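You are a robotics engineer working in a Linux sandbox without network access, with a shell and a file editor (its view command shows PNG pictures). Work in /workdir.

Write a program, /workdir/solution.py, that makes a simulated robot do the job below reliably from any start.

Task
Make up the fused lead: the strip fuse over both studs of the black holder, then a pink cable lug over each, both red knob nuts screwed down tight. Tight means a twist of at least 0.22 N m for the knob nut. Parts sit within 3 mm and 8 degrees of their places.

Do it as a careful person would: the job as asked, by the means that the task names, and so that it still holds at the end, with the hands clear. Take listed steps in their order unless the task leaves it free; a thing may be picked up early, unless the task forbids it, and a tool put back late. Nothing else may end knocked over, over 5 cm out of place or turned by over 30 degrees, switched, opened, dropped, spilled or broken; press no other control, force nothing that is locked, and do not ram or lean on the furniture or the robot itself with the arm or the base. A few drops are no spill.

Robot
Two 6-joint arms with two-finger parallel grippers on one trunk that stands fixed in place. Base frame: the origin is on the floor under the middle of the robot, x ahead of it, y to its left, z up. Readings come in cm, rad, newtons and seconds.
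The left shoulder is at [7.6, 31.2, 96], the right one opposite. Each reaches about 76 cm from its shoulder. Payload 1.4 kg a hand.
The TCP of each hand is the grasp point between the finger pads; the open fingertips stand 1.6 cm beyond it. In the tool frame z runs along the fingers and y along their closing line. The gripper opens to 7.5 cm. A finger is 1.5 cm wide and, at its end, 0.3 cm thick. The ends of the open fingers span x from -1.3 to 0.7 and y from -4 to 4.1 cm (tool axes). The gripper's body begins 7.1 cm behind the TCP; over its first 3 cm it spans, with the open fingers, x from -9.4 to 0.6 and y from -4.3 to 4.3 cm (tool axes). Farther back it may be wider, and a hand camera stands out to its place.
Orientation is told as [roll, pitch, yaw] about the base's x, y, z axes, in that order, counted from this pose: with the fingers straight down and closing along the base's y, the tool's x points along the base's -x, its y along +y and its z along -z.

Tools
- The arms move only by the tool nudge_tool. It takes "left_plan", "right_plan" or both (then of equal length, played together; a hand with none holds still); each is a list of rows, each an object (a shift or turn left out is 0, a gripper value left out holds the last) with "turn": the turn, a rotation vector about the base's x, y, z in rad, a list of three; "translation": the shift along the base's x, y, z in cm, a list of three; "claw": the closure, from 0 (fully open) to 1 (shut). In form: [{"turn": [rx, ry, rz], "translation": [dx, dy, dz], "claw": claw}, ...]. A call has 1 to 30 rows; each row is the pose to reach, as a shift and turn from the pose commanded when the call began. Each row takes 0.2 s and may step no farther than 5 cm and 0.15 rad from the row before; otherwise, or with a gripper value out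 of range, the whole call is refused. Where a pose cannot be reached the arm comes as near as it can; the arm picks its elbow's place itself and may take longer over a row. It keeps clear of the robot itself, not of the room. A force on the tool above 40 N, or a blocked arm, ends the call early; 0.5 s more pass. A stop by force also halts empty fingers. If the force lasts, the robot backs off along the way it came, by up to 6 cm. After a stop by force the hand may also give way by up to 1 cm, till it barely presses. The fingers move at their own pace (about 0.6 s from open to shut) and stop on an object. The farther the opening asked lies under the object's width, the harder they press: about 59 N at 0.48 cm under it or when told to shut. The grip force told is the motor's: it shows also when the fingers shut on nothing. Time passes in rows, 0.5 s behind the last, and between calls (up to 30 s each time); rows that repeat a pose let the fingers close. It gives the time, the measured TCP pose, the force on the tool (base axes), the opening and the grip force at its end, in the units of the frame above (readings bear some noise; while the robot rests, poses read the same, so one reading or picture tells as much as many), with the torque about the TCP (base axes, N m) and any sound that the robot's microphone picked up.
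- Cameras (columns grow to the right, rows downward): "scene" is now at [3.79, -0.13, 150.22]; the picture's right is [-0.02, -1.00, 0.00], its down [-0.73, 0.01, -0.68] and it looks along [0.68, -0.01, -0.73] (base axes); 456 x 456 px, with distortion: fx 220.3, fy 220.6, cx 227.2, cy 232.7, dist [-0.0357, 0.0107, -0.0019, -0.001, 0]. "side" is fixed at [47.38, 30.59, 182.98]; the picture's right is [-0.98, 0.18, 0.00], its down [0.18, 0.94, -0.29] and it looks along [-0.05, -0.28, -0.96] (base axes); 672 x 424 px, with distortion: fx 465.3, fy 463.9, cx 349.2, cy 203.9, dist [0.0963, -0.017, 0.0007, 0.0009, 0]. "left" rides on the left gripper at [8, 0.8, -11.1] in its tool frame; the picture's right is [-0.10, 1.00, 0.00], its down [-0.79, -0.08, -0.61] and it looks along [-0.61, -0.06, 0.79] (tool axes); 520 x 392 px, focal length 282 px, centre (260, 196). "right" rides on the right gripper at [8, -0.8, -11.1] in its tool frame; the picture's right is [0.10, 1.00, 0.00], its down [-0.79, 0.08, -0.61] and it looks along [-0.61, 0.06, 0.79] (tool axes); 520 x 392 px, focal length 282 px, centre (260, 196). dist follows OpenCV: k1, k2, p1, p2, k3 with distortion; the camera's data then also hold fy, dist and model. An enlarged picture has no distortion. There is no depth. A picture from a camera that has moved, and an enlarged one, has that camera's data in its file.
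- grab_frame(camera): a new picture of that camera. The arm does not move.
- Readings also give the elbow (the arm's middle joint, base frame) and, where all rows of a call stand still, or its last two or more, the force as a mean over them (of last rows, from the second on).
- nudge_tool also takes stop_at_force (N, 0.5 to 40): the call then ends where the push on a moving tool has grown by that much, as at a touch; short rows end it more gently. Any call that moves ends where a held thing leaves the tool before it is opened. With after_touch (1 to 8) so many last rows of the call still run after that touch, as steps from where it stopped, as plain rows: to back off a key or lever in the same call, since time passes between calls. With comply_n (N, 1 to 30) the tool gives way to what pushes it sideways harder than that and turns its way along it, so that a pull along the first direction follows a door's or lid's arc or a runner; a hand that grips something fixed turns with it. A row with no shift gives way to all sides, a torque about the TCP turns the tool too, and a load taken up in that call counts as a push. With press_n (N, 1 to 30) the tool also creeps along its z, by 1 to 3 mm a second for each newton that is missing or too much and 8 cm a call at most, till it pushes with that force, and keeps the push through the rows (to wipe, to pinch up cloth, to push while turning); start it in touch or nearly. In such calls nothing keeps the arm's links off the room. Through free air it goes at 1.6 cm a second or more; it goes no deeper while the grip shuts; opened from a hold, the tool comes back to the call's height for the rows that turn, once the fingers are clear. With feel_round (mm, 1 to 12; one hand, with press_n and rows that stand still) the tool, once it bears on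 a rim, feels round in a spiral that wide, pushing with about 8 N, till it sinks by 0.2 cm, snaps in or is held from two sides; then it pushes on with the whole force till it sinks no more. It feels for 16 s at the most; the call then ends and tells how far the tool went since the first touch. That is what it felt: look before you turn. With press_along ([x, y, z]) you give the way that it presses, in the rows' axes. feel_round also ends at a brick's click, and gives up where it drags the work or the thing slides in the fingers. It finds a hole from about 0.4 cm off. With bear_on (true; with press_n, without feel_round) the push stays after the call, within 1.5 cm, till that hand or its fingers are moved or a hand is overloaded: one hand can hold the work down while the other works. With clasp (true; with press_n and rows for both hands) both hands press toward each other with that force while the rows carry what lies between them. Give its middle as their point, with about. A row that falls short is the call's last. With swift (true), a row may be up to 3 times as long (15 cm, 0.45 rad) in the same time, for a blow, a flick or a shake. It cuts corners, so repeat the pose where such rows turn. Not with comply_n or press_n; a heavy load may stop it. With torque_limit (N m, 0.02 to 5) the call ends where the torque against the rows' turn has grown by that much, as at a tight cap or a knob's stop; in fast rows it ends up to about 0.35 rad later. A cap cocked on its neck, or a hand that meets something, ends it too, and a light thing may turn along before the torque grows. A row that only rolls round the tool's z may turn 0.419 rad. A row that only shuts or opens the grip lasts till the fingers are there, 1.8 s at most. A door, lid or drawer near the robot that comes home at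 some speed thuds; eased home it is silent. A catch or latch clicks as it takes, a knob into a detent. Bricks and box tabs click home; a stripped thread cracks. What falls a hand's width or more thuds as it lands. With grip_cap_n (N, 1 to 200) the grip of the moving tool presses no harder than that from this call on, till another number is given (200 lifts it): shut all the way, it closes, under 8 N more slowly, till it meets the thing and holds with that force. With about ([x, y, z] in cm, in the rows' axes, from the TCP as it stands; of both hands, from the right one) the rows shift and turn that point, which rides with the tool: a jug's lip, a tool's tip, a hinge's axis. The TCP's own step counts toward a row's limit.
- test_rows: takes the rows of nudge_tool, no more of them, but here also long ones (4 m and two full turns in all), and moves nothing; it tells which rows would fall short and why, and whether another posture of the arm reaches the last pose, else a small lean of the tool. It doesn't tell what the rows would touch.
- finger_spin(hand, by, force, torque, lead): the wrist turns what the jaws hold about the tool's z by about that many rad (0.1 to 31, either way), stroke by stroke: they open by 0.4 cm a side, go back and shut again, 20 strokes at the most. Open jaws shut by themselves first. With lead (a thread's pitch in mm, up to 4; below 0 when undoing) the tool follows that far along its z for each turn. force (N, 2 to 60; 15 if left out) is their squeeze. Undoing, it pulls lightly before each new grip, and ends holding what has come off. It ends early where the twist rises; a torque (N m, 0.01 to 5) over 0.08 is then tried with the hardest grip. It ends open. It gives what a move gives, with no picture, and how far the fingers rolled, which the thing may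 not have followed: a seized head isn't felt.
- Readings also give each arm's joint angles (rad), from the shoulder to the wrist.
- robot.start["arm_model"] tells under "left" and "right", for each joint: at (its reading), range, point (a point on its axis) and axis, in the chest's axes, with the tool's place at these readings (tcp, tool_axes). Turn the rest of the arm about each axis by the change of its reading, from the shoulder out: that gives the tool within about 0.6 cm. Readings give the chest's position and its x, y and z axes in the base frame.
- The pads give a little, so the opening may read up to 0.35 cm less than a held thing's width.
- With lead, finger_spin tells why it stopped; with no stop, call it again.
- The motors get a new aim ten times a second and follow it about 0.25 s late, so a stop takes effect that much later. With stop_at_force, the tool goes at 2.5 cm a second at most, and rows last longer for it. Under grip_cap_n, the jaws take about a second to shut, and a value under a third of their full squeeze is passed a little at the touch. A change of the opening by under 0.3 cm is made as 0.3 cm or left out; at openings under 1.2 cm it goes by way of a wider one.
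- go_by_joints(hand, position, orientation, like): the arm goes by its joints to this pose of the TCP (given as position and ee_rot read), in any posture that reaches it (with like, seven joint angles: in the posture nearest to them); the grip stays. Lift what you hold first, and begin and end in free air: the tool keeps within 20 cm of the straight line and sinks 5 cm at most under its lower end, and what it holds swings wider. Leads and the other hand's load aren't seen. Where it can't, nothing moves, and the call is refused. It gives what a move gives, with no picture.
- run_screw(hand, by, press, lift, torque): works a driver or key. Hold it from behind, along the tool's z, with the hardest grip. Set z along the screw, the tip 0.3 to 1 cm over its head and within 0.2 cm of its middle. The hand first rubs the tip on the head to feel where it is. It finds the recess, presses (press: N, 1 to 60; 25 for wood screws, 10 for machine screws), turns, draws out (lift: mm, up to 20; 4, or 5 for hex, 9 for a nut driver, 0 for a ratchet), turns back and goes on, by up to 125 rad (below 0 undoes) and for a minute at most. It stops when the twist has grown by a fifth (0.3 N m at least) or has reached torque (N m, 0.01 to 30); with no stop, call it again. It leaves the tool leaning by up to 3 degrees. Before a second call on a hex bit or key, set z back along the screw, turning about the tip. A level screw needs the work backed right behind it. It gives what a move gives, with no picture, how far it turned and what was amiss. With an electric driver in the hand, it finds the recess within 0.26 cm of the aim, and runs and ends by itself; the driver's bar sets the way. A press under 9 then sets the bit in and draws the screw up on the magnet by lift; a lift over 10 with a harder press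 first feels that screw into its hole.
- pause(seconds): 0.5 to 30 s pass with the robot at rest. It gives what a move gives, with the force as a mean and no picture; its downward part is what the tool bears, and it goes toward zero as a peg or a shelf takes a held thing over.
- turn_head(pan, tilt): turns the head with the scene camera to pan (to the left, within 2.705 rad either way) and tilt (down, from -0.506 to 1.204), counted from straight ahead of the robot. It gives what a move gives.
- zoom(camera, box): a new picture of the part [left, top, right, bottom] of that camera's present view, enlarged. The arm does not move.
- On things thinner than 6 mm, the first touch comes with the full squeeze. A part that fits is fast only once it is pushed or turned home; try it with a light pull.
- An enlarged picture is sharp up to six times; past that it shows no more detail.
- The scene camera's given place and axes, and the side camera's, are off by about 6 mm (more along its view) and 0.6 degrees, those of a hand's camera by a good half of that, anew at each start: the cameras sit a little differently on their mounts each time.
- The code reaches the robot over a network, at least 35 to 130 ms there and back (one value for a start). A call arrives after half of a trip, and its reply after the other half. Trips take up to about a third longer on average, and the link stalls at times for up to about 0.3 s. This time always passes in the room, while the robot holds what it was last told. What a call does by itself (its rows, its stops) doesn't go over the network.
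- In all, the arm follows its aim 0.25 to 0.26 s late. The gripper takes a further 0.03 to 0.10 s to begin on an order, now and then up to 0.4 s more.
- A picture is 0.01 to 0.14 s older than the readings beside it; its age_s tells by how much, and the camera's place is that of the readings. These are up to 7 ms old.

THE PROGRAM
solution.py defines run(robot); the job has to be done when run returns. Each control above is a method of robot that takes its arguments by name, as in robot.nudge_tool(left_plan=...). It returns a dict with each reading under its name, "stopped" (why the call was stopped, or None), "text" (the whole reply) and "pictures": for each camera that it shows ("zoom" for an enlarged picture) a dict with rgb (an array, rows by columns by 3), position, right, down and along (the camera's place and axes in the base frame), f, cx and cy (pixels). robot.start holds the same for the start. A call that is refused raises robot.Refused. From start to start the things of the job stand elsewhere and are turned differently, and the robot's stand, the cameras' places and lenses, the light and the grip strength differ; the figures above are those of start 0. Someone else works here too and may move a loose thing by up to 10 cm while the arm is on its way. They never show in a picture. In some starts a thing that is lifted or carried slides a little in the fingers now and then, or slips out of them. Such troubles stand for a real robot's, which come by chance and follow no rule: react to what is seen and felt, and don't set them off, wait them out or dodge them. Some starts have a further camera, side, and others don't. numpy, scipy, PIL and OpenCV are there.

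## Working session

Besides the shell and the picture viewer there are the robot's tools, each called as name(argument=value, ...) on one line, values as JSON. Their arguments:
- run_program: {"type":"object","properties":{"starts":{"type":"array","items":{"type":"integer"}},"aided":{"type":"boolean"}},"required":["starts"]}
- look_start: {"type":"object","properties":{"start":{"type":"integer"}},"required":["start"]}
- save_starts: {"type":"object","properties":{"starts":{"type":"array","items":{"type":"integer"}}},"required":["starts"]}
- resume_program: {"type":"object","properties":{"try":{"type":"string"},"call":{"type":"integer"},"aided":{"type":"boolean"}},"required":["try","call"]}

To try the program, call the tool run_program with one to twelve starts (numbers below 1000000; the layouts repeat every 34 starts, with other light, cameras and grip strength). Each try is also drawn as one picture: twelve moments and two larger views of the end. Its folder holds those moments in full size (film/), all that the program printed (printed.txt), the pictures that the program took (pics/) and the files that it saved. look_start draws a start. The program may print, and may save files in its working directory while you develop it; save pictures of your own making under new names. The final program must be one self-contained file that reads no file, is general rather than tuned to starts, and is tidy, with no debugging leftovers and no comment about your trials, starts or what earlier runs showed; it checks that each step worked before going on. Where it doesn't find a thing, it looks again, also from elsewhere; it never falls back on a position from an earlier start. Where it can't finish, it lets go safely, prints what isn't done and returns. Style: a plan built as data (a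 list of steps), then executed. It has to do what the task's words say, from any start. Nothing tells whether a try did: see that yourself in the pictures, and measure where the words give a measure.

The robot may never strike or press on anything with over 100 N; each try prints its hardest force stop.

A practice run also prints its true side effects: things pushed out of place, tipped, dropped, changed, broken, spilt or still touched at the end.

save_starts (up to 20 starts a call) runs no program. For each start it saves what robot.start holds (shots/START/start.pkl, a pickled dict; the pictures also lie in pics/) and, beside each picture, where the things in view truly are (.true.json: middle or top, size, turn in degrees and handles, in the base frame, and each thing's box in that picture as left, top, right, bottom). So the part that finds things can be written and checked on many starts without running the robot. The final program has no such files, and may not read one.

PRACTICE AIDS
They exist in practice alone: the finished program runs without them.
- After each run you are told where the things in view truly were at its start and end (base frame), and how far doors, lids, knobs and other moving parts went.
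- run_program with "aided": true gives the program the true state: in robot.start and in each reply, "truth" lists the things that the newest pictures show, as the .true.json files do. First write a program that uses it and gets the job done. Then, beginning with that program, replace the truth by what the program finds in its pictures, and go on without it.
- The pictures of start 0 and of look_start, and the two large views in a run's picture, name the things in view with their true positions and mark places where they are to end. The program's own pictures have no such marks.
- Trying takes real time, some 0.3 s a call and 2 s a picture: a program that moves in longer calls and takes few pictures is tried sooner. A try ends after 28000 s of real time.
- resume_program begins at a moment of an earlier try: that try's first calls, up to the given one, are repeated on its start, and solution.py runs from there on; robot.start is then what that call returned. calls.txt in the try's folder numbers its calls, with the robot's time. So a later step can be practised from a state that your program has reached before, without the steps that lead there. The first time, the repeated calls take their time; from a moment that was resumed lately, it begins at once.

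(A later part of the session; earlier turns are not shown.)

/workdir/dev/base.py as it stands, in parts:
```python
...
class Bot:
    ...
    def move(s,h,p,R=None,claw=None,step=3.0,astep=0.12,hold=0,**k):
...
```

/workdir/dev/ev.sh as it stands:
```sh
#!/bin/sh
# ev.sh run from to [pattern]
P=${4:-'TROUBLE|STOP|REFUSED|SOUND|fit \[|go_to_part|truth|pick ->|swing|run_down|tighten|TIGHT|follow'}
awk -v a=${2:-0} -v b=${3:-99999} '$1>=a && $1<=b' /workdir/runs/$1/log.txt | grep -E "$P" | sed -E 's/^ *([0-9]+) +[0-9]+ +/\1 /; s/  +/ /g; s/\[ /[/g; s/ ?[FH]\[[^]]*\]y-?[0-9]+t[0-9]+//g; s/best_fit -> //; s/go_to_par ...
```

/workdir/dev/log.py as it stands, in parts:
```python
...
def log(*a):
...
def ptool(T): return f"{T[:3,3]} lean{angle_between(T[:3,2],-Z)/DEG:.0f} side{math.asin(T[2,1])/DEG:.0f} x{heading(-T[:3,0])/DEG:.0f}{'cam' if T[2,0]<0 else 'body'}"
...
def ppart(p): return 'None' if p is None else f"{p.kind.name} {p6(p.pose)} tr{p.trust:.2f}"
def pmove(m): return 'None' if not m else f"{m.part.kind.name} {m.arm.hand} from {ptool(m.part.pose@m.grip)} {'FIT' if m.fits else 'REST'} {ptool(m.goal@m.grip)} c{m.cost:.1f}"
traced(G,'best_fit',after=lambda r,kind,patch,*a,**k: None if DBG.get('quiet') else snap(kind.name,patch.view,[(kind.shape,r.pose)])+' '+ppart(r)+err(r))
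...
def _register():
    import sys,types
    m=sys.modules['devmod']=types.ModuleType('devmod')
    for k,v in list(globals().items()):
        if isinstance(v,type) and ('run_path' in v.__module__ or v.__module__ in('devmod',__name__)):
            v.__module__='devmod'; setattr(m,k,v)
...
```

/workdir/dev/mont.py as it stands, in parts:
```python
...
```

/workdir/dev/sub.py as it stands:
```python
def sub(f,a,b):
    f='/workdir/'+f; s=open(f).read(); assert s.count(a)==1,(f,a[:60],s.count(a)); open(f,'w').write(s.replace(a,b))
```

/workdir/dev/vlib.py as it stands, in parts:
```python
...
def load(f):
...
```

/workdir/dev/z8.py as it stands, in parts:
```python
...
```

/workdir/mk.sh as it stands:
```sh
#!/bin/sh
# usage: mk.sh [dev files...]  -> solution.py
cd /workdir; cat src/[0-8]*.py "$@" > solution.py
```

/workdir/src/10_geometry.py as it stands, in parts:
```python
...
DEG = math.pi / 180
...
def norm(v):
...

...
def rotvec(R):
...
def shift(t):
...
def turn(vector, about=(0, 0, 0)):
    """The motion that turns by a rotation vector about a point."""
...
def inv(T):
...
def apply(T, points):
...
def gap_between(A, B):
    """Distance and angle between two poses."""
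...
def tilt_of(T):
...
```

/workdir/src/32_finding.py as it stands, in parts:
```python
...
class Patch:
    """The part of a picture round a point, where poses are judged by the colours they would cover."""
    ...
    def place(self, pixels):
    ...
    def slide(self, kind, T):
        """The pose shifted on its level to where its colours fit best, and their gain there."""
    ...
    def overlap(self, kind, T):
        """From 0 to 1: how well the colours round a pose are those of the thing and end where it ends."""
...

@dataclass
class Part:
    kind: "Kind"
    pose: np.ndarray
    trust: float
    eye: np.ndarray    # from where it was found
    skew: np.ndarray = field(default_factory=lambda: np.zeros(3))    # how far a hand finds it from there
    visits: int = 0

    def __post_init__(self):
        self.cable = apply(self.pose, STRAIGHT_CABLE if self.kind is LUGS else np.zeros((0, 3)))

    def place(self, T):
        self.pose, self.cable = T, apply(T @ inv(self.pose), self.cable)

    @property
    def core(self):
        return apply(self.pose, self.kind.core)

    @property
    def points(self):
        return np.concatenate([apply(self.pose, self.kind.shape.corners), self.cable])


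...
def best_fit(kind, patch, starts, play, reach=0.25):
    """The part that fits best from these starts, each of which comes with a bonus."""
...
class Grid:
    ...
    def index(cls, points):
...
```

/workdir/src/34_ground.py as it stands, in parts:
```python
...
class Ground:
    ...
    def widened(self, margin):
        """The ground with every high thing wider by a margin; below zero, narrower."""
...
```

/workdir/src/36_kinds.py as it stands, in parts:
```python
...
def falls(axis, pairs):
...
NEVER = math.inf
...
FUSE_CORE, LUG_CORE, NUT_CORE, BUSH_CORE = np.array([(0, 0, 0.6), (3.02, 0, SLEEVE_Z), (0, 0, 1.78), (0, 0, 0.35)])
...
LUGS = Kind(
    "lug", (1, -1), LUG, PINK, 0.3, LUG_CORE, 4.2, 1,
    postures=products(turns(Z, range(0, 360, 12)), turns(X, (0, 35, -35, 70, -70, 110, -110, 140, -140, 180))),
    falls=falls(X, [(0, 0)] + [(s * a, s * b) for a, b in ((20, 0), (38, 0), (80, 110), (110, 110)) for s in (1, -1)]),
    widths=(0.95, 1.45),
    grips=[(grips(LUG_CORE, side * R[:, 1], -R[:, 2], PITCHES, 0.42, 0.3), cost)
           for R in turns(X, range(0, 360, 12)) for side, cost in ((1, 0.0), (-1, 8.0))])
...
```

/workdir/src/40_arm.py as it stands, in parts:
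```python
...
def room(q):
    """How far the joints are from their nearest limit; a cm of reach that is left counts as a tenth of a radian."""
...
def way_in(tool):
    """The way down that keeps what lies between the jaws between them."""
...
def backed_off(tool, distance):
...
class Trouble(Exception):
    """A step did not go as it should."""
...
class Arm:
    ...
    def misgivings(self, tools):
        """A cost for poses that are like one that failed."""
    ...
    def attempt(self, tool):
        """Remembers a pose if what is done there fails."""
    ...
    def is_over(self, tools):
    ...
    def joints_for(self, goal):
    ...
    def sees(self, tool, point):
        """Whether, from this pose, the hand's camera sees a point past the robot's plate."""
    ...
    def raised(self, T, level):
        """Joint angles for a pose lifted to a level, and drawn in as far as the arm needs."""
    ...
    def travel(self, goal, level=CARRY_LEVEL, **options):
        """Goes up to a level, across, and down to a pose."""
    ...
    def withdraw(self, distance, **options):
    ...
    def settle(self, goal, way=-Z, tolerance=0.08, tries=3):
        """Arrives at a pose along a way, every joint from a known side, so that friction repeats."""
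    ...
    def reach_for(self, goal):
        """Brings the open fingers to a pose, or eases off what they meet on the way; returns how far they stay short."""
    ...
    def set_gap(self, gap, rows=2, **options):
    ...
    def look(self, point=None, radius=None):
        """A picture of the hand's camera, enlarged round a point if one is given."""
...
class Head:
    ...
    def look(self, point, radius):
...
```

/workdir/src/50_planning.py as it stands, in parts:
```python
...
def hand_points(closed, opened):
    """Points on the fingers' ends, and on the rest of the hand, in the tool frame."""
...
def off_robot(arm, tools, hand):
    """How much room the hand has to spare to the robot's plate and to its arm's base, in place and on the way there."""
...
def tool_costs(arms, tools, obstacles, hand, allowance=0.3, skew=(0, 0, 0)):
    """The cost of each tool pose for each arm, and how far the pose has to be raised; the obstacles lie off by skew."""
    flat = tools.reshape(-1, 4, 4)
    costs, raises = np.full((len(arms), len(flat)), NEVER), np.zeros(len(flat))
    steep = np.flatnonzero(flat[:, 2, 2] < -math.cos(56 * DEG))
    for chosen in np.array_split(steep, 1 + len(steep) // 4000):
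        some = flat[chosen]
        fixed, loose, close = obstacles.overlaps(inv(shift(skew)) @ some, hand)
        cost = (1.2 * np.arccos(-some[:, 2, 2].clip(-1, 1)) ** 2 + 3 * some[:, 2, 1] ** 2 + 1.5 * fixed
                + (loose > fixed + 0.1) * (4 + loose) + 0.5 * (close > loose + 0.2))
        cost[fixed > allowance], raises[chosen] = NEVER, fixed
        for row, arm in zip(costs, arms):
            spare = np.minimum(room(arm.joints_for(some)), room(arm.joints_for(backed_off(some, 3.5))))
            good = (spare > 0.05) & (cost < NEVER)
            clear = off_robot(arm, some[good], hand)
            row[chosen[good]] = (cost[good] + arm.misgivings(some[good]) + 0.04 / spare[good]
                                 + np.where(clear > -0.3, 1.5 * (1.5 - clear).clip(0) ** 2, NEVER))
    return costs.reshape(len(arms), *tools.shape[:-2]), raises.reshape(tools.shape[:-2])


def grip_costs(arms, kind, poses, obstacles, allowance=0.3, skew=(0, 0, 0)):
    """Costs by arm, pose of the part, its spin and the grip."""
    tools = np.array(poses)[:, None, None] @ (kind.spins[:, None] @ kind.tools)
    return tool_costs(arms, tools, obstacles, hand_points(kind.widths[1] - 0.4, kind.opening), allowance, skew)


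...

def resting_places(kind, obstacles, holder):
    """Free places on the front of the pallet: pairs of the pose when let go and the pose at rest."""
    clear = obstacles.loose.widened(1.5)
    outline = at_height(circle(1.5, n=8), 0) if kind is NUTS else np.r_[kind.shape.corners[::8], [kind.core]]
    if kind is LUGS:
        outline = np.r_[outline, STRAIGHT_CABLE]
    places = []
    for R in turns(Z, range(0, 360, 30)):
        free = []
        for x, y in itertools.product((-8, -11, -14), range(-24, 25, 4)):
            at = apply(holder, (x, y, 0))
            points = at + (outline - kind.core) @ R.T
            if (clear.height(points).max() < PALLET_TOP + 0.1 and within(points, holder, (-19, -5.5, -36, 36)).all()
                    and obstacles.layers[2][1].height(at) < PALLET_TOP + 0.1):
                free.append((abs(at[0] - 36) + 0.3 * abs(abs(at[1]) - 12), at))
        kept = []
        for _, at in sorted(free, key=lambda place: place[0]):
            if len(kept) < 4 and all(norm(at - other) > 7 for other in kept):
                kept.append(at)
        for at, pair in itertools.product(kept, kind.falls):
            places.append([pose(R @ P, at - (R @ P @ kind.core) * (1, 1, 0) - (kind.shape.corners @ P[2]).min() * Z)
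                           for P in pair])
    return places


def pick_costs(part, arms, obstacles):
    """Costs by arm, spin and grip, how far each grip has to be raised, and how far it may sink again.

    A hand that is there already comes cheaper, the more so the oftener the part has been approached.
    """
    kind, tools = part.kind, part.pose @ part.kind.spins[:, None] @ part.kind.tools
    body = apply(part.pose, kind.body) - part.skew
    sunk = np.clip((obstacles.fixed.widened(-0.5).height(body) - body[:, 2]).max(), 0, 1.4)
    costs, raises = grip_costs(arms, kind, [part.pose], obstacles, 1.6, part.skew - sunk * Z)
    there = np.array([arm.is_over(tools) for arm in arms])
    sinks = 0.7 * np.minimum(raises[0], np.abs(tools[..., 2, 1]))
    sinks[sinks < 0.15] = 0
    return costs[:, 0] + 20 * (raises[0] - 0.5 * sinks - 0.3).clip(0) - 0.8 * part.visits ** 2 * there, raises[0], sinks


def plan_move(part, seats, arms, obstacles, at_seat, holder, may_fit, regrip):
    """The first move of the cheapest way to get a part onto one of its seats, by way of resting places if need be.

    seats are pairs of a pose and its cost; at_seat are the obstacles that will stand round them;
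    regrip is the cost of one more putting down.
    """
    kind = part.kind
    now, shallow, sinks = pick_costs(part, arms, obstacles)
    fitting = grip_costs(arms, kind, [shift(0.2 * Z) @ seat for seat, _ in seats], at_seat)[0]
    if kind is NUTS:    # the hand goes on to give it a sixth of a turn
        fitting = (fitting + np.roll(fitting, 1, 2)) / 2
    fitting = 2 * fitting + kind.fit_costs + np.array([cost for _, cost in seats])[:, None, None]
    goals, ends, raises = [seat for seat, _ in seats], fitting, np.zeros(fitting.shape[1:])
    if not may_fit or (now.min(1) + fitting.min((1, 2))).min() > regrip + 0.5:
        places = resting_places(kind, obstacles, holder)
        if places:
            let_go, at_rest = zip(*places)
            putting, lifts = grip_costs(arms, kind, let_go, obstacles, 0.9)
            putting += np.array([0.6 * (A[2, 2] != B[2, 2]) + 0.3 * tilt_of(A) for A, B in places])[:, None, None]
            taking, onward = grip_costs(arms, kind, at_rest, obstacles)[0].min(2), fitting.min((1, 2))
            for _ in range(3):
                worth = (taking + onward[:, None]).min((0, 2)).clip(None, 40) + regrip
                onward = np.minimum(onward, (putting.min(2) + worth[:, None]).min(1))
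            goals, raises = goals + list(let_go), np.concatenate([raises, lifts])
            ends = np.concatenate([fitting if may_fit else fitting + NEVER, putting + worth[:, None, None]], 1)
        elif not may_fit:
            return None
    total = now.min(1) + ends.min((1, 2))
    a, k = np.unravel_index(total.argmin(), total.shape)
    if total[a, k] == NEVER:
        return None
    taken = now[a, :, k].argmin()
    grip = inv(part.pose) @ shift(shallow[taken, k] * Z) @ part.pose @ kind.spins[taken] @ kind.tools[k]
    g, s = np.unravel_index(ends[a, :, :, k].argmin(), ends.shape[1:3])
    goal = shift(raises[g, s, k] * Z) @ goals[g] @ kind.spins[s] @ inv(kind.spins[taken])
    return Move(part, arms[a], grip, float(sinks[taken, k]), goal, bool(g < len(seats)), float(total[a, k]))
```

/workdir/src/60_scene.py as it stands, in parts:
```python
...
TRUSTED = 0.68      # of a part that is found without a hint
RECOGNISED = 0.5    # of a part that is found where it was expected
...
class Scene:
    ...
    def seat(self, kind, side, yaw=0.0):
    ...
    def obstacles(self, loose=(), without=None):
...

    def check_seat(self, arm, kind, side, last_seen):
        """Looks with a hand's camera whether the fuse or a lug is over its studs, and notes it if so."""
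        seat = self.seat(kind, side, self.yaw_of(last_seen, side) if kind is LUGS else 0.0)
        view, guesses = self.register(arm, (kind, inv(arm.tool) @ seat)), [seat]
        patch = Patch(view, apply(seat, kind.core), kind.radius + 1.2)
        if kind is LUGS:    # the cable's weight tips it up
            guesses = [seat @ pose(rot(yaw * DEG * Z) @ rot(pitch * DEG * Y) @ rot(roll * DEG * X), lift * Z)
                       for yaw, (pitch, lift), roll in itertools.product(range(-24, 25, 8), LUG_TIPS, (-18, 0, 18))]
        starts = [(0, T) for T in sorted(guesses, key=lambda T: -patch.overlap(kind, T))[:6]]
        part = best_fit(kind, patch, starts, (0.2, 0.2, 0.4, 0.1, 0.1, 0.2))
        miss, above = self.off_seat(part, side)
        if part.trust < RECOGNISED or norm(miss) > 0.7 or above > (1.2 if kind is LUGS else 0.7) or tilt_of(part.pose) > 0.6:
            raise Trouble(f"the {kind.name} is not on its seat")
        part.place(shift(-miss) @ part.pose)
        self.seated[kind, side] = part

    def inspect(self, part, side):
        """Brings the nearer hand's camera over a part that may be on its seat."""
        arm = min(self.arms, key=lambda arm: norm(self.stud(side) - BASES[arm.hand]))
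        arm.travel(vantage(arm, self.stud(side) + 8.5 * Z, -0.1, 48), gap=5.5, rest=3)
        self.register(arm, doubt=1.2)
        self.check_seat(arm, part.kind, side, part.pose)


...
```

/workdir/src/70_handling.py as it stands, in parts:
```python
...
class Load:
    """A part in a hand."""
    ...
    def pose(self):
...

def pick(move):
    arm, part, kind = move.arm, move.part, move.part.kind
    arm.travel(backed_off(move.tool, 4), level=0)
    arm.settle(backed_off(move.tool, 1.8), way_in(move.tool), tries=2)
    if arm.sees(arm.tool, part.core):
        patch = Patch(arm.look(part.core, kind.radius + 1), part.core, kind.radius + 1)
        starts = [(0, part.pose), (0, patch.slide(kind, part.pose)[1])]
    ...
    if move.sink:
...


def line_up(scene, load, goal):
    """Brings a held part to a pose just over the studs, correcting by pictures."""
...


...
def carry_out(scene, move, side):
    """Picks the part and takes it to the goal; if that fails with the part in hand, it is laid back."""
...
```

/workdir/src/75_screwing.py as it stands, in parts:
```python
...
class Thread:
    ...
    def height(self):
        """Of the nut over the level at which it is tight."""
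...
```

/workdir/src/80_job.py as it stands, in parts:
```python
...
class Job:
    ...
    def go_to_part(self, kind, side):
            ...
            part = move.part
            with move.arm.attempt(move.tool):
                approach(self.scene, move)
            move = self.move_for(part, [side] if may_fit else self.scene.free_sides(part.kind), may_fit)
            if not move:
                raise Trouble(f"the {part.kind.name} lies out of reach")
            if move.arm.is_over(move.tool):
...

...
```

```bash
cd /workdir && python3 - <<'E'
import sys,re; sys.path.insert(0,'dev')
from sub import sub
P='src/50_planning.py'; s=open(P).read()
a=s.index('@dataclass\nclass Move'); b=s.index('def resting_places')
s=s[:a]+'''@dataclass
class Move:
    """One pick and one putting down, or one drag along the ground."""
    part: Part
    arm: "Arm"
    grip: np.ndarray    # the tool's pose in the part's frame
    raised: float       # how far the open hand has to stay above that
    goal: np.ndarray    # the part's pose when it is let go
    cost: float         # of this move and those that have to follow
    fits: bool = False  # whether the goal is its place on the holder
    drags: bool = False

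    @property
    def tool(self):
        return shift(self.raised * Z) @ self.part.pose @ self.grip


'''+s[b:]
a=s.index('def pick_costs'); b=s.index('def plan_move')
s=s[:a]+'''def pick_costs(part, arms, obstacles, drag=0.0, allowance=1.6):
    """Costs by arm, spin and grip, and how far each grip has to be raised, after a drag along its closing line."""
    kind, tools = part.kind, part.tools
    body = apply(part.pose, kind.body) - part.skew
    sunk = np.clip((obstacles.fixed.widened(-0.5).height(body) - body[:, 2]).max(), 0, 1.4)
    there = np.array([arm.is_over(tools) for arm in arms])
    tools[..., :2, 3] += drag * tools[..., :2, 1]
    costs, raises = tool_costs(arms, tools, obstacles, hand_for(kind), allowance, part.skew - sunk * Z)
    return costs + 40 * (np.abs(tools[..., 2, 1]) - 0.55).clip(0) - 0.8 * part.visits ** 2 * there, raises


def plan_drag(part, arms, obstacles):
    """A move that drags a part off a step that it lies too close to for a grip."""
    before, raises = pick_costs(part, arms, obstacles)
    drags = (2.0, -2.0)
    costs = before + np.array([pick_costs(part, arms, obstacles, drag, 0.3)[0] for drag in drags])
    d, a, s, k = np.unravel_index(costs.argmin(), costs.shape)
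    if costs[d, a, s, k] == NEVER:
        return None
    tool = part.tools[s, k]
    goal = shift(drags[d] * tool[:3, 1] * (1, 1, 0)) @ part.pose
    return Move(part, arms[a], inv(part.pose) @ tool, float(raises[s, k]), goal, 20 + costs[d, a, s, k], drags=True)


'''+s[b:]
open(P,'w').write(s)
sub(P,'''    now, shallow, sinks = pick_costs(part, arms, obstacles)
''','''    now, raised = pick_costs(part, arms, obstacles)
    shallow = raised - 0.35 * np.minimum(raised, np.abs(part.tools[..., 2, 1]))    # a lower finger comes up in closing
    now += 20 * (shallow - 0.3).clip(0)
''')
sub(P,'''    if total[a, k] == NEVER:
        return None
    taken = now[a, :, k].argmin()
    grip = inv(part.pose) @ shift(shallow[taken, k] * Z) @ part.pose @ kind.spins[taken] @ kind.tools[k]
''','''    taken = now[a, :, k].argmin()
    drag = plan_drag(part, arms, obstacles) if total[a, k] < NEVER and shallow[taken, k] > 0.55 else None
    if drag or total[a, k] == NEVER:
        return drag
''')
sub(P,'''    return Move(part, arms[a], grip, float(sinks[taken, k]), goal, bool(g < len(seats)), float(total[a, k]))
''','''    grip = kind.spins[taken] @ kind.tools[k]
    return Move(part, arms[a], grip, float(raised[taken, k]), goal, float(total[a, k]), fits=bool(g < len(seats)))
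''')
sub(P,'''def grip_costs(arms, kind, poses, obstacles, allowance=0.3, skew=(0, 0, 0)):
    """Costs by arm, pose of the part, its spin and the grip."""
    tools = np.array(poses)[:, None, None] @ (kind.spins[:, None] @ kind.tools)
    return tool_costs(arms, tools, obstacles, hand_points(kind.widths[1] - 0.4, kind.opening), allowance, skew)
''','''def hand_for(kind):
    return hand_points(kind.widths[1] - 0.4, kind.opening)


def grip_costs(arms, kind, poses, obstacles, allowance=0.3):
    """Costs by arm, pose of the part, its spin and the grip."""
    tools = np.array(poses)[:, None, None] @ (kind.spins[:, None] @ kind.tools)
    return tool_costs(arms, tools, obstacles, hand_for(kind), allowance)
''')
sub(P,'''            spare = np.minimum(room(arm.joints_for(some)), room(arm.joints_for(backed_off(some, 3.5))))
            good = (spare > 0.05) & (cost < NEVER)
            clear = off_robot(arm, some[good], hand)
            row[chosen[good]] = (cost[good] + arm.misgivings(some[good]) + 0.04 / spare[good]
''','''            angles = arm.joints_for(some)
            spare = np.minimum(room(angles), room(arm.joints_for(backed_off(some, 3.5))))
            good = (spare > 0.05) & (cost < NEVER)
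            clear, folded = off_robot(arm, some[good], hand), (angles[good, 2] - 2.5).clip(0)
            row[chosen[good]] = (cost[good] + arm.misgivings(some[good]) + 0.04 / spare[good] + 10 * folded
''')
sub('src/32_finding.py','''    @property
    def points(self):
''','''    @property
    def tools(self):
        """The tool poses that grip it, by spin and grip."""
        return self.pose @ self.kind.spins[:, None] @ self.kind.tools

    @property
    def points(self):
''')
sub('src/32_finding.py',"    visits: int = 0\n","    visits: int = 0    # how often a hand has come over it\n")
sub('src/36_kinds.py',"""from it

""","""from it
    firm: float = 0.0   # jaws that read less have caught it above its widest

""")
sub('src/36_kinds.py',"    widths=(0.95, 1.45),\n","    widths=(0.95, 1.45), firm=1.1,\n")
P='src/70_handling.py'; s=open(P).read()
a=s.index('def pick(move)'); b=s.index('def line_up')
s=s[:a]+'''def reach_round(move):
    """Lowers the open fingers round the part after one more look; returns how far they stay short."""
    arm, part, kind = move.arm, move.part, move.part.kind
    arm.travel(backed_off(move.tool, 4), level=0)
    arm.settle(backed_off(move.tool, 1.8), way_in(move.tool), tries=2)
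    if arm.sees(arm.tool, part.core):
        patch = Patch(arm.look(part.core, kind.radius + 1), part.core, kind.radius + 1)
        starts = [(0, part.pose), (0, patch.slide(kind, part.pose)[1])]
        seen = best_fit(kind, patch, starts, (0.3, 0.3, 0.3, 0.04, 0.04, 0.1))
        if seen.trust < RECOGNISED:
            raise Trouble(f"the {kind.name} is no longer where it was")
        part.place(seen.pose)
    return arm.reach_for(move.tool)


def drag_clear(move):
    """Draws one finger off the step, bearing on it lightly, so that it comes down behind the part and pushes it."""
    arm, short = move.arm, reach_round(move)
    arm.slide(shift(-0.7 * Z), 0.25)
    arm.slide(shift(1.5 * (move.goal - move.part.pose)[:3, 3] * (1, 1, 0) - (move.raised + short - 0.7) * Z), 0.15, rest=2)
    arm.withdraw(5)


def pick(move):
    """Grips the part. The hand follows as a lower finger comes up in closing, and goes deeper if the grip is shallow."""
    arm, part, kind = move.arm, move.part, move.part.kind
    short = reach_round(move)
    if short > 0.8:
        raise Trouble(f"the fingers do not go round the {kind.name}")
    wanted = part.pose @ move.grip
    for depth in (min(move.raised + short, abs(wanted[2, 1])), 0.4, 0.4):
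        if depth > 0.2:
            arm.slide(shift(depth * way_in(wanted)), 0.25, gap=kind.widths[1] + 0.15, wait=2, rest=2)
        arm.set_gap(0, 3, grip_cap_n=200)
        if not 0.4 < arm.gap < kind.firm:
            break
    return Load(arm, kind, inv(part.pose) @ backed_off(wanted, (wanted - arm.tool)[:3, 3] @ way_in(wanted)))


'''+s[b:]
open(P,'w').write(s)
sub('src/80_job.py','''        with move.arm.attempt(move.tool):
            carry_out(scene, move, side)
''','''        with move.arm.attempt(move.tool):
            if move.drags:
                return drag_clear(move)
            carry_out(scene, move, side)
''')
sub('src/60_scene.py','''        part = best_fit(kind, patch, starts, (0.2, 0.2, 0.4, 0.1, 0.1, 0.2))
        miss, above''','''        part = best_fit(kind, patch, starts, play)
        if kind is LUGS:    # the fuse's tab can pass for a ring that lies beside the stud
            beside = [patch.slide(kind, turn(yaw * DEG * Z, part.core) @ part.pose @ shift(along * X))[1]
                      for yaw, along in itertools.product((0, 15, -15), (0.8, -0.8))]
            part = max(part, best_fit(kind, patch, [(-0.05, T) for T in beside], play), key=lambda found: found.trust)
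        miss, above''')
sub('src/60_scene.py','''        patch = Patch(view, apply(seat, kind.core), kind.radius + 1.2)
''','''        patch, play = Patch(view, apply(seat, kind.core), kind.radius + 1.2), (0.2, 0.2, 0.4, 0.1, 0.1, 0.2)
''')
sub('dev/log.py',"from {ptool(m.part.pose@m.grip)} {'FIT' if m.fits else 'REST'}","from {ptool(m.tool)} {'FIT' if m.fits else 'DRAG' if m.drags else 'REST'}")
sub('dev/log.py',' c{m.cost:.1f}"',' c{m.cost:.1f} r{m.raised:.2f}"')
E
cat > dev/w3.py <<'E'
from vlib import *
items=pickle.load(open('/tmp/seat.pkl','rb')); out=[]; kind=LUGS
for r,d,side,tr,e,t in items:
    v,(T,)=load(f'{r}/{d}_lug.pkl'); patch=Patch(v,apply(T,LUGS.core),LUGS.radius+1.2)
    play=(0.2, 0.2, 0.4, 0.1, 0.1, 0.2)
    part=best_fit(LUGS,patch,[(0,T)],play)
    beside = [patch.slide(kind, turn(yaw * DEG * Z, part.core) @ part.pose @ shift(along * X))[1] for yaw, along in itertools.product((0, 15, -15), (0.8, -0.8))]
    o=best_fit(kind, patch, [(-0.05, T) for T in beside], play)
    out.append((round(o.trust-part.trust,2),r.split('/')[-1],d,round(part.trust,2),(o.pose-part.pose)[:3,3]))
out.sort(key=lambda x:-x[0])
for o in out[:8]: print(*o)
E
cd dev; python3 w3.py; cat t5.py
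```

```text
-0.03 036_start197 d041 0.76 [-0.005 -0.01  -0.099]
-0.04 031_start139 d044 0.8 [ 0.029 -0.063  0.16 ]
-0.04 031_start143 d074 0.78 [-0.251  0.187  0.301]
-0.04 031_start157 d151 0.78 [-0.077 -0.022  0.007]
-0.04 033_start160 d057 0.77 [-0.165  0.096  0.261]
-0.04 037_start1105 d088 0.81 [ 0.05  -0.009  0.016]
-0.04 037_start1117 d073 0.64 [ 0.272 -0.41  -0.145]
-0.05 031_start137 d045 0.83 [-0.056 -0.042  0.115]
import sys; sys.path.insert(0,'/workdir/dev')
from vlib import *
names={'strip fuse':FUSES,'crimped ring lug':LUGS,'knob nut':NUTS}
class Rb: start=pickle.load(open('/workdir/shots/0/start.pkl','rb'))
def desc(m):
    if not m: return 'NONE'
    def d(T): q=m.arm.joints_for(T); return f"lean{angle_between(T[:3,2],-Z)/DEG:.0f}/side{math.asin(T[2,1])/DEG:.0f}/{'cam' if T[2,0]<0 else 'body'}/room{room(q):.2f}"
    return f"{m.arm.hand} {d(m.part.pose@m.grip)} -> {'FIT y%.0f'%(heading(m.goal[:3,0])/DEG) if m.fits else apply(m.goal,m.part.kind.core)[:2].round()} tilt{tilt_of(m.goal)/DEG:.0f} {d(m.goal@m.grip)} c{m.cost:.1f}"
def swing(a,b): return unit(np.cross(a, b)) * angle_between(a, b)
if __name__=='__main__':
  for d in sorted(glob.glob('/workdir/runs/020_start*'),key=lambda s:int(s.split('start')[1])):
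    D=pickle.load(open(d+'/survey.pkl','rb')); s=d.split('start')[1]
    if len(sys.argv)>1 and s not in sys.argv[1:]: continue
    job=Job(Rb); sc=job.scene; halves=[mkview(p) for p in D['halves']]
    t,p=[z for z in D['zooms'] if z[0]['name']=='strip fuse holder'][0]
    H=fit_shape(HOLDER,holder_guesses(halves)[0],[mkview(p)],.6,(1,1,.01,.001,.001,.1)).pose; sc.holder=H; sc.ground=fixture(H)
    for a in sc.arms: a.offset=np.r_[H[:2,3]-t['centre'][:2],0]
    dark=from_above(halves,DARK,80)
    for t,p in D['zooms']:
        if t['name'] in names:
            part=sc.close_up(names[t['name']],lambda *a:mkview(p),np.array(t['centre']))
            if part.trust<.6: part=Part(NUTS,pose(rot(-math.pi/2*Z)@rot(math.pi/2*X),np.array(t['centre'])+(1.2,0,0)+sc.arms[0].offset),1,np.array([4.,0,150]))
            if part.kind is LUGS: part.cable=trace_cable(part.pose,dark,sc.ground)
            sc.loose.append(part)
    print('==',s,H[:2,3].round())
    for args in [p.arguments for p in PLAN[1:6]]:
        for i in range(6):
            t0=time.time(); m,_=job.next_move(*args); p=m.part
            if not m.fits or m.cost>2 or p.kind is LUGS: print(' ',args[0].name,args[1],'|',p.kind.name,p.core[:2].round(),f"t{tilt_of(p.pose)/DEG:.0f}",desc(m),f"{time.time()-t0:.1f}s")
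            p.pose=m.goal
            if tilt_of(m.goal)<.8: p.pose=shift(-(m.goal[2,3]-79.4)*Z*(not m.fits))@turn(swing(m.goal[:3,2],Z),m.goal[:3,3])@m.goal
            if p.kind is LUGS: p.cable=apply(p.pose,np.arange(5,22)[:,None]*X+.5*Z); p.cable[:,2]=np.maximum(79.9,p.cable[:,2]-np.arange(17)*.25)
            if m.fits: sc.loose=[q for q in sc.loose if q is not p]; sc.seated[args]=p; break
    for side in (1,-1):
        s=Screwing(sc,side,Thread()); print('  screw',side,s.arm.hand,f"lean{angle_between(s.tool[:3,2],-Z)/DEG:.0f}")
```

```bash
cd /workdir/dev && cat > w3.py <<'E'
from vlib import *
items=pickle.load(open('/tmp/seat.pkl','rb')); out=[]; kind=LUGS
for r,d,side,tr,e,t in items:
    v,(T,)=load(f'{r}/{d}_lug.pkl'); patch=Patch(v,apply(T,LUGS.core),LUGS.radius+1.2)
    play=(0.2, 0.2, 0.4, 0.1, 0.1, 0.2)
    part=Part(kind,T,tr,v.eye)
    beside = [patch.slide(kind, turn(yaw * DEG * Z, part.core) @ part.pose @ turn(roll*DEG*X, LUG_CORE))[1] for yaw, roll in itertools.product(range(-30,31,10), range(-60,61,20))]
    beside.sort(key=lambda T:-patch.overlap(kind,T))
    if '1117' in r and d=='d073':
        for S in beside[:8]:
            o=best_fit(kind,patch,[(0,S)],play); print(patch.overlap(kind,S),o.trust,(o.pose-part.pose)[:3,3],np.degrees(rotvec(inv(T)@o.pose)))
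    o=best_fit(kind, patch, [(-0.05, T) for T in beside[:5]], play)
    out.append((round(o.trust-part.trust,2),r.split('/')[-1],d,round(part.trust,2),(o.pose-part.pose)[:3,3]))
out.sort(key=lambda x:-x[0])
for o in out[:8]: print(*o)
E
time python3 w3.py
```

```text
0.6992838978767395 0.6494058303030894 [-0.035 -0.466  0.069] [-12.549  -4.066   1.903]
0.6935581564903259 0.6526677303219943 [-0.059 -0.382  0.123] [-4.887 -2.392  2.671]
0.6898698210716248 0.6608449368381804 [ 0.143 -0.584  0.174] [6.061 4.041 3.983]
0.6786606907844543 0.6468893199514145 [-0.115 -0.652 -0.026] [-33.117  -3.594   1.402]
0.6706152558326721 0.6570582739316434 [-0.025 -0.605  0.256] [-2.629  2.309  4.282]
0.6700334548950195 0.6272200241533543 [ 0.043 -0.498  0.386] [27.861  2.755  6.413]
0.6680570840835571 0.6422730413757816 [ 0.3   -0.228 -0.036] [17.963 -4.601  3.218]
0.6541910171508789 0.6320683444653505 [-0.287 -0.807  0.072] [-52.26   -3.863   1.038]
-0.01 037_start1117 d073 0.62 [ 0.143 -0.584  0.174]
-0.02 036_start197 d041 0.75 [-0.109 -0.117 -0.046]
-0.04 031_start139 d076 0.76 [0.057 0.101 0.261]
-0.04 031_start146 d048 0.8 [ 0.12  -0.058  0.341]
-0.04 031_start156 d041 0.87 [0.029 0.055 0.384]
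-0.04 031_start156 d095 0.84 [-0.034 -0.009  0.105]
-0.04 031_start161 d040 0.82 [-0.091 -0.004  0.165]
-0.04 031_start168 d053 0.77 [-0.107 -0.042  0.201]
real	0m21.404s
user	0m21.606s
sys	0m0.136s
```

```bash
cd /workdir/dev && python3 - <<'E'
import re
s=open('w3.py').read()
a=s.index('    beside = ['); b=s.index("    if '1117'")
s=s[:a]+"    beside = [turn(yaw * DEG * Z, part.core) @ part.pose @ shift(along * X) for yaw, along in itertools.product((0, 15, -15), (-1, 0, 0.6, 1.0, 1.4))]\n"+s[b:]
s=s.replace('beside[:5]','beside').replace('beside[:8]','beside')
open('w3.py','w').write(s)
E
time python3 w3.py
```

```text
0.4384932816028595 0.38472476808397016 [-0.717  0.81   0.362] [ 2.064 -4.28  -2.086]
0.6752583384513855 0.6413570403849741 [-0.056 -0.024  0.199] [13.773 -0.374  1.938]
0.6909012198448181 0.6803111886665336 [ 0.326 -0.6   -0.073] [-4.06   4.06   2.345]
0.6340526342391968 0.8239337757734562 [ 0.438 -0.998  0.319] [-5.755 19.048  2.793]
0.5538942813873291 0.8207335151531885 [ 0.479 -0.994  0.243] [-6.436 18.984  2.792]
0.3190806806087494 0.27538186989066415 [-1.598  0.242  0.193] [ 2.251  7.107 13.939]
0.5543530583381653 0.5240582551887857 [-0.618 -0.506  0.001] [-3.442  3.25  11.078]
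0.6070550084114075 0.6761326806311307 [ 0.098 -0.711  0.279] [-4.624  7.785  3.667]
0.5684968829154968 0.8267019569796576 [ 0.359 -1.025  0.48 ] [-5.599 20.03   2.877]
0.48599594831466675 0.8262286689727983 [ 0.397 -1.015  0.406] [-5.719 19.678  2.868]
0.38532137870788574 0.4642026558611298 [-0.06   0.913  0.079] [ 0.954 -5.892 -7.817]
0.5192768573760986 0.48866025962608217 [0.646 0.495 0.175] [  2.116   0.642 -12.257]
0.5668078660964966 0.616668977793955 [ 0.697 -0.332  0.047] [ 9.445  2.615 -3.284]
0.5553497672080994 0.5302602246961363 [ 1.171 -0.491 -0.044] [ 9.039 -5.121 -8.824]
0.4850819706916809 0.48833471035128373 [ 1.125 -0.854  0.315] [ -1.342  -5.729 -10.55 ]
0.16 037_start1117 d073 0.62 [ 0.359 -1.025  0.48 ]
-0.04 031_start139 d076 0.76 [0.009 0.062 0.187]
-0.04 031_start146 d048 0.8 [ 0.095 -0.05   0.267]
-0.04 031_start156 d095 0.84 [-0.036 -0.009  0.094]
-0.04 031_start168 d053 0.77 [-0.058 -0.015  0.13 ]
-0.04 033_start140 d056 0.83 [0.01  0.016 0.045]
-0.04 033_start160 d041 0.82 [-0.006  0.006  0.042]
-0.04 033_start163 d036 0.79 [-0.033 -0.034  0.044]
real	0m28.674s
user	0m28.745s
sys	0m0.212s
```

```bash
cd /workdir && python3 - <<'E'
import sys,re; sys.path.insert(0,'dev')
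from sub import sub
sub('src/60_scene.py','''            beside = [patch.slide(kind, turn(yaw * DEG * Z, part.core) @ part.pose @ shift(along * X))[1]
                      for yaw, along in itertools.product((0, 15, -15), (0.8, -0.8))]
            part = max(part, best_fit(kind, patch, [(-0.05, T) for T in beside], play), key=lambda found: found.trust)
''','''            beside = [(-0.05, turn(yaw * DEG * Z, part.core) @ part.pose @ shift(along * X))
                      for yaw, along in itertools.product((0, 15, -15), (0, 1.2, -1.2))]
            part = max(part, best_fit(kind, patch, beside, play), key=lambda found: found.trust)
''')
sub('src/60_scene.py',"def check_seat(self, arm, kind, side, last_seen):","def check_seat(self, arm, kind, side, last_seen, trust=RECOGNISED):")
sub('src/60_scene.py',"if part.trust < RECOGNISED or norm(miss) > 0.7","if part.trust < trust or norm(miss) > 0.7")
sub('src/60_scene.py',"self.check_seat(arm, part.kind, side, part.pose)","self.check_seat(arm, part.kind, side, part.pose, TRUSTED)")
sub('dev/t5.py',"if m.fits else apply","if m.fits else 'DRAG' if m.drags else apply")
sub('dev/t5.py',"if not m.fits or m.cost>2 or p.kind is LUGS:","if not m.fits or m.cost>3:")
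sub('dev/t5.py',"    for side in (1,-1):\n","    for side in ():\n")
sub('dev/t5.py',' c{m.cost:.1f}"',' c{m.cost:.1f} r{m.raised:.1f}"')
E
cd dev; timeout 570 python3 t5.py | grep -B1 -v "^==" | grep -v "^--" | sed -E 's/\/room[0-9.]+//g' | cut -c1-150
```

```text
== 68 [53. -3.]
  lug -1 | lug [49. 19.] t3 left lean22/side1/cam -> [ 39. -10.] tilt0 lean20/side0/cam c3.9 r0.0 0.4s
  nut -1 | nut [61. 32.] t178 left lean53/side2/cam -> [39.  6.] tilt90 lean36/side0/body c8.8 r0.0 0.4s
  nut -1 | nut [39.  6.] t90 right lean45/side0/cam -> [39.  6.] tilt0 lean45/side0/body c4.6 r0.0 0.4s
== 69 [43. -8.]
  nut 1 | nut [52. 19.] t88 left lean12/side5/cam -> [35. 12.] tilt90 lean9/side-0/cam c6.8 r0.0 1.7s
  nut 1 | nut [35. 12.] t90 left lean36/side-0/body -> [35. -4.] tilt0 lean54/side0/cam c4.0 r0.0 1.7s
  nut -1 | nut [22. -8.] t90 right lean16/side16/body -> [ 35. -12.] tilt90 lean0/side0/body c6.9 r0.0 0.9s
  nut -1 | nut [ 35. -12.] t90 right lean36/side-0/body -> [ 35. -12.] tilt0 lean54/side0/cam c4.0 r0.0 0.9s
== 70 [54. -5.]
  nut -1 | nut [ 64. -14.] t89 right lean37/side25/cam -> [40. 19.] tilt90 lean39/side-30/cam c10.8 r0.3 0.4s
  nut -1 | nut [40. 19.] t90 left lean45/side-0/body -> [40. -9.] tilt0 lean45/side0/cam c4.6 r0.0 0.4s
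== 71 [53. -3.]
  nut -1 | nut [32.  3.] t89 right lean26/side2/body -> [39.  4.] tilt12 lean51/side-0/cam c5.4 r0.0 0.4s
== 73 [42. -8.]
  lug -1 | lug [ 23. -15.] t35 right lean11/side11/cam -> [ 34. -20.] tilt20 lean4/side-4/body c7.3 r0.4 0.6s
== 74 [38. -8.]
  fuse 0 | lug [ 22. -13.] t1 right lean1/side-0/cam -> [ 30. -20.] tilt0 lean0/side0/body c2.3 r0.0 0.8s
== 78 [38. -3.]
  nut -1 | nut [ 17. -11.] t90 left lean0/side0/body -> [30. 13.] tilt90 lean0/side0/body c7.8 r0.0 0.9s
  nut -1 | nut [30. 13.] t90 left lean36/side-0/body -> [ 30. -19.] tilt12 lean42/side-0/cam c4.1 r0.0 0.9s
== 80 [38. -8.]
  lug -1 | lug [27.  0.] t68 right lean10/side-8/cam -> [ 27. -20.] tilt38 lean22/side22/body c4.4 r0.0 0.7s
== 82 [38. -3.]
  lug 1 | lug [20. -4.] t2 left lean12/side-12/cam -> [30. -3.] tilt0 lean12/side-12/body c3.1 r0.0 1.2s
  lug -1 | lug [48. 22.] t122 right lean47/side-38/cam -> [ 27. -11.] tilt38 lean53/side46/cam c15.5 r0.6 0.5s
== 84 [54.  2.]
  fuse 0 | lug [37.  2.] t5 left lean5/side1/cam -> [46. 10.] tilt0 lean0/side0/body c4.0 r0.0 0.3s
== 100 [43. -3.]
  nut -1 | nut [40. 32.] t178 left lean53/side1/cam -> [35. 13.] tilt90 lean36/side0/body c8.5 r0.0 0.8s
  nut -1 | nut [35. 13.] t90 right lean45/side0/cam -> [ 35. -19.] tilt12 lean33/side0/body c4.2 r0.0 0.8s
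== 101 [37. -3.]
  lug -1 | lug [47. -9.] t135 left lean20/side15/cam -> [29. -7.] tilt110 lean14/side-10/cam c11.2 r0.1 0.7s
  lug -1 | lug [29. -7.] t110 left lean28/side-26/body -> [29.  5.] tilt38 lean47/side46/body c7.6 r0.3 0.7s
```

```bash
cd /workdir && python3 - <<'E'
import sys,re; sys.path.insert(0,'dev')
from sub import sub
sub('src/36_kinds.py',"""    falls=falls(X, [(0, 0)] + [(s * a, s * b) for a, b in ((20, 0), (38, 0), (80, 110), (110, 110)) for s in (1, -1)]),
""","""    falls=falls(X, [(0, 0)] + [(s * a, s * 114 * (a > 60)) for a in (20, 38, 46, 80, 114) for s in (1, -1)]),
""")
sub('src/50_planning.py',"""            putting += np.array([0.6 * (A[2, 2] != B[2, 2]) + 0.3 * tilt_of(A) for A, B in places])[:, None, None]
""","""            tilts, tumbles = np.array([(tilt_of(A), gap_between(A, B)[1]) for A, B in places]).T
            putting += (0.3 * tilts + 0.5 * (tumbles > 0.01) + 4 * tumbles ** 4)[:, None, None]
""")
E
echo "RESUME=('037_start1121',123)" > dev/r1.py; ./mk.sh dev/log.py dev/r1.py
```

```text
(no output)
```

resume_program(try="037_start1121", call=123, aided=true)

```text
start 1121: the program crashed; ended at 212 s after 0 calls; force stops 0; side effects: none; picture: runs/038_start1121/film.png
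truly, at the start (base frame, cm): strip fuse middle [39.5, -22.0, 80.9], turned -90.0 degrees; crimped ring lug middle [30.0, 23.5, 80.0], turned -68.0 degrees; crimped ring lug middle [47.5, -7.9, 78.6], turned -108.0 degrees; knob nut middle [29.0, -15.8, 80.6], turned 100.0 degrees; knob nut middle [35.7, 8.1, 80.6], turned 46.0 degrees; short power cable middle [33.0, 13.0, 80.2]; fused lead pallet middle [32.0, -3.0, 79.1], turned -90.0 degrees; strip fuse holder middle [37.5, -3.0, 81.3], turned -90.0 degrees; direction switch middle [56.1, 19.1, 82.6], slid to 0.0 (shut 0.0, open 0.9); electric screwdriver middle [56.5, 18.8, 80.2], turned -83.0 degrees; short power cable middle [44.3, -18.4, 79.8]; torque ring middle [55.0, 28.8, 80.2], turned to -0.0 degrees (shut -60.0, open 60.0); screwdriver trigger middle [58.1, 23.7, 80.2], turned to -0.0 degrees (shut 0.0, open 6.0); screwdriver bit middle [54.5, 32.9, 80.2], turned to -0.0 degrees (shut 0.0, open 360.0)
truly, at the end (base frame, cm): strip fuse middle [37.5, -3.1, 82.2], turned -90.0 degrees; crimped ring lug middle [38.8, 1.3, 82.5], turned 44.0 degrees; crimped ring lug middle [45.9, -7.1, 78.6], turned -97.0 degrees; knob nut middle [29.0, -15.8, 80.6], turned 100.0 degrees; knob nut middle [35.7, 8.1, 80.6], turned 46.0 degrees
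truly, parts that move: direction switch slides from 0 (shut) to 9 (open) mm: 0 at the start, 0 to 0 on the way, 0 at the end; torque ring turns from -60 (shut) to 60 (open) degrees: -0 at the start, -0 to -0 on the way, -0 at the end; screwdriver trigger turns from 0 (shut) to 6 (open) degrees: -0 at the start, -0 to -0 on the way, -0 at the end; screwdriver bit turns from 0 (shut) to 360 (open) degrees: -0 at the start, -0 to -0 on the way, -0 at the end; air screwdriver bit turns from 0 (shut) to 360 (open) degrees: -0 at the start, -0 to -0 on the way, -0 at the end
[calls 123 time 0 real 0]
Traceback (most recent call last):
  File "solution.py", line 2277, in run
    try: _run(robot)
         ~~~~^^^^^^^
  File "solution.py", line 2120, in run
    step.action(job, *step.arguments)
    ~~~~~~~~~~~^^^^^^^^^^^^^^^^^^^^^^
  File "solution.py", line 2265, in g
    DBG['scene']=job.scene; ckpt(job); return f(job,*a,**k)
                            ~~~~^^^^^
  File "solution.py", line 2259, in ckpt
    _P(open(f"ckpt_{DBG['calls']}.pkl",'wb')).dump(job); log('CKPT')
    ~~~~~~~~~~~~~~~~~~~~~~~~~~~~~~~~~~~~~~~~~~~~~~^^^^^
_pickle.PicklingError: Can't pickle <class 'devmod.Job'>: attribute lookup Job on devmod failed
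```

```bash
cd /workdir && sed -i "s/m=sys.modules\['devmod'\]=types.ModuleType('devmod')/m=sys.modules.setdefault('devmod',types.ModuleType('devmod'))/" dev/log.py && ./mk.sh dev/log.py dev/r1.py
```

```text
(no output)
```

resume_program(try="037_start1121", call=123, aided=true)

```text
start 1121: the program ran to its end; ended at 753 s after 333 calls; force stops 0; side effects: none; picture: runs/039_start1121/film.png
truly, at the start (base frame, cm): strip fuse middle [39.5, -22.0, 80.9], turned -90.0 degrees; crimped ring lug middle [30.0, 23.5, 80.0], turned -68.0 degrees; crimped ring lug middle [47.5, -7.9, 78.6], turned -108.0 degrees; knob nut middle [29.0, -15.8, 80.6], turned 100.0 degrees; knob nut middle [35.7, 8.1, 80.6], turned 46.0 degrees; short power cable middle [33.0, 13.0, 80.2]; fused lead pallet middle [32.0, -3.0, 79.1], turned -90.0 degrees; strip fuse holder middle [37.5, -3.0, 81.3], turned -90.0 degrees; direction switch middle [56.1, 19.1, 82.6], slid to 0.0 (shut 0.0, open 0.9); electric screwdriver middle [56.5, 18.8, 80.2], turned -83.0 degrees; short power cable middle [44.3, -18.4, 79.8]; torque ring middle [55.0, 28.8, 80.2], turned to -0.0 degrees (shut -60.0, open 60.0); screwdriver trigger middle [58.1, 23.7, 80.2], turned to -0.0 degrees (shut 0.0, open 6.0); screwdriver bit middle [54.5, 32.9, 80.2], turned to -0.0 degrees (shut 0.0, open 360.0)
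truly, at the end (base frame, cm): strip fuse middle [37.4, -3.0, 82.2], turned -91.0 degrees; crimped ring lug middle [38.8, 1.3, 82.5], turned 43.0 degrees; crimped ring lug middle [38.9, -7.1, 82.4], turned -41.0 degrees; knob nut middle [37.5, -6.0, 84.1], turned 55.0 degrees; knob nut middle [37.5, 0.1, 84.1], turned 32.0 degrees; board screw middle [52.3, 60.6, 79.6], turned -110.0 degrees
truly, parts that move: direction switch slides from 0 (shut) to 9 (open) mm: 0 at the start, 0 to 0 on the way, 0 at the end; torque ring turns from -60 (shut) to 60 (open) degrees: -0 at the start, -0 to -0 on the way, -0 at the end; screwdriver trigger turns from 0 (shut) to 6 (open) degrees: -0 at the start, -0 to -0 on the way, -0 at the end; screwdriver bit turns from 0 (shut) to 360 (open) degrees: -0 at the start, -0 to -0 on the way, -0 at the end; air screwdriver bit turns from 0 (shut) to 360 (open) degrees: -0 at the start, -0 to -0 on the way, -0 at the end
Trying to put a lug over the right stud: the right arm was stopped: stopped in row 2 (right hand): the held thing left the tool; the commanded pose is now the measured one.
Trying to put a lug over the right stud: the right arm was stopped: stopped in row 1 (right hand): the held thing left the tool; the commanded pose is now the measured one.
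Trying to put a lug over the right stud: the left arm was stopped: stopped in row 8 (left hand): the held thing left the tool; the commanded pose is now the measured one.
Trying to put a lug over the right stud: the left arm was stopped: stopped in row 8 (left hand): the held thing left the tool; the commanded pose is now the measured one.
The fused lead is made up.
[calls 456 time 753 real 680]
```

```bash
cd /workdir && W=170 dev/ev.sh 039_start1121 100 350 'TROUBLE|SOUND|go_to_part|truth|pick ->|reach_for|measure|settle' | sed -E 's/ N\[.*//; s/L\[38.8,1.3[^ ]* //' | grep -v "settle -> .* miss \[-\?0\.[01]* -\?0\.[01]* -\?0\.[01]* \?\]" | head -80
```

```text
130 truth L[45.9,-7.1,78.6]y-97t139
134 lug right from [46.5 -9.3 80.8] lean36 side20 x68cam REST [29.5 20.2 81.2] lean40 side-6 x65cam c14.3 r0.56
139 settle -> right miss [-0.2 -0.0 -0.1] 0.4
144 reach_for -> short 0.00
146 STOP nudge_tool stopped in row 2 (right hand): the held thing left the tool; the commanded pose is now the measured one []
146 TROUBLE in pick : the right arm was stopped: stopped in row 2 (right hand): the held thing left the tool; the commanded pose is now the measured one
158 truth L[47.4,-7.1,78.6]y-99t126
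163 lug right from [47.5 -8.7 80.0] lean9 side-7 x82cam REST [30.0 -7.2 81.3] lean12 side6 x59cam c9.2 r0.00
171 reach_for -> short -0.02
172 pick -> gap 1.2 f 59.1
174 measure -> gap 1.3 slip [0.7 -0.7 0.9] [7.2 2.3 0.1]
175 STOP nudge_tool stopped in row 1 (right hand): the held thing left the tool; the commanded pose is now the measured one []
175 TROUBLE in lay_down : the right arm was stopped: stopped in row 1 (right hand): the held thing left the tool; the commanded pose is now the measured one
187 truth L[45.5,-7.9,78.6]y-93t175
189 lug right from [45.5 -9.1 81.1 ] lean8 side1 x-93body DRAG [47.5 -9.2 79.9] lean8 side1 x-93body c21.5 r1.17
194 settle -> right miss [-0.1 -0.1 -0.3] 0.8
199 reach_for -> short -0.10
210 truth L[46.1,-8.0,78.6]y-96t128
212 lug right from [45.9 -9.4 81.1] lean21 side8 x-92body DRAG [47.9 -9.5 79.7] lean21 side8 x-92body c22.1 r1.41
222 reach_for -> short 0.02
233 truth L[47.9,-8.3,78.6]y-102t128
236 lug right from [47.2 -10.0 80.2] lean33 side-32 x91cam REST [30.5 4.2 81.8] lean42 side38 x47cam c8.8 r0.17
244 reach_for -> short -0.02
247 pick -> gap 1.1 f 59.2
249 measure -> gap 1.1 slip [-0.1 -0.3 -0.0] [5.4 1.1 -0.9]
264 truth L[31.1,5.7,80.0]y-125t0
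267 lug left from [31.1 4.4 81.2 ] lean21 side1 x-125cam FIT [40.0 -7.7 83.6] lean20 side0 x-40cam c-0.1 r0.00
275 reach_for -> short -0.07
276 pick -> gap 1.1 f 58.7
277 STOP nudge_tool stopped in row 8 (left hand): the held thing left the tool; the commanded pose is now the measured one []
277 TROUBLE in fit : the left arm was stopped: stopped in row 8 (left hand): the held thing left the tool; the commanded pose is now the measured one
290 truth L[30.3,6.8,80.0]y-124t0
293 lug left from [29.9 5.2 81.1] lean3 side-3 x-124cam FIT [35.3 -7.3 83.6] lean0 side0 x-155body c1.0 r0.00
303 reach_for -> short 0.02
304 pick -> gap 1.1 f 58.8
305 STOP nudge_tool stopped in row 8 (left hand): the held thing left the tool; the commanded pose is now the measured one []
305 TROUBLE in fit : the left arm was stopped: stopped in row 8 (left hand): the held thing left the tool; the commanded pose is now the measured one
318 truth L[29.8,7.7,80.0]y-123t0
321 lug left from [30.3 6.9 81.0] lean41 side1 x-124cam FIT [39.6 -7.4 83.4] lean40 side0 x-40cam c1.2 r0.00
329 reach_for -> short 0.01
330 pick -> gap 1.1 f 58.5
332 measure -> gap 1.1 slip [0.2 0.0 -0.0] [-0.2 -0.0 -0.1]
338 measure -> gap 1.1 slip [0.2 0.0 -0.0] [-0.3 -0.3 -0.1]
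345 measure -> gap 1.1 slip [0.3 0.0 -0.0] [0.1 -0.6 0.2]
```

```bash
cd /workdir && python3 dev/z8.py nut 031 033 036 037 | cut -c1-150 | grep -v "^\[(" ; python3 dev/z8.py fuse 031 033 036 037 | grep -v "^\[("
```

```text
137
031_start137 190 lean23 side11 REST 2.64 fit:LEFT
031_start139 274 lean25 side2 REST 2.6 [-0. -0.04 -0.01] 2.6 lay_down:LEFT
031_start146 293 lean22 side1 REST pick:the fingers do not go round the nut
031_start146 404 lean19 side-13 REST settle:the right arm was stopped: right hand ou
031_start146 449 lean19 side18 REST settle:the right arm was stopped: right hand ou
031_start146 548 lean23 side4 REST settle:the left arm was stopped: left hand out 
033_start160 200 lean9 side1 FIT 2.65 [ 0.08 0.12 -0.16] 2.65 swing:the nut is not on its stud
036_start178 263 lean10 side0 FIT 2.66 [-0.05 -0.01 0.05] 2.66 swing:the nut is not on its stud
036_start183 300 lean27 side1 FIT 2.66 [ 0.05 0.09 -0.11] 2.58 put_on:LEFT
036_start188 253 lean10 side0 FIT 2.64 [ 0.25 -0.01 0.14] 2.64 swing:the nut is not on its stud
036_start214 207 lean15 side12 REST 2.57 fit:LEFT
036_start214 352 lean14 side10 REST 1.16 fit:the right hand does not hold the nut
036_start214 395 lean20 side-18 REST 1.42 fit:LEFT
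037_start1093 213 lean8 side1 FIT 2.62 [-0.08 -0.01 -0.15] 2.62 swing:the nut is not on its stud
037_start1117 231 lean1 side1 FIT pick:the nut is no longer where it was
48
```

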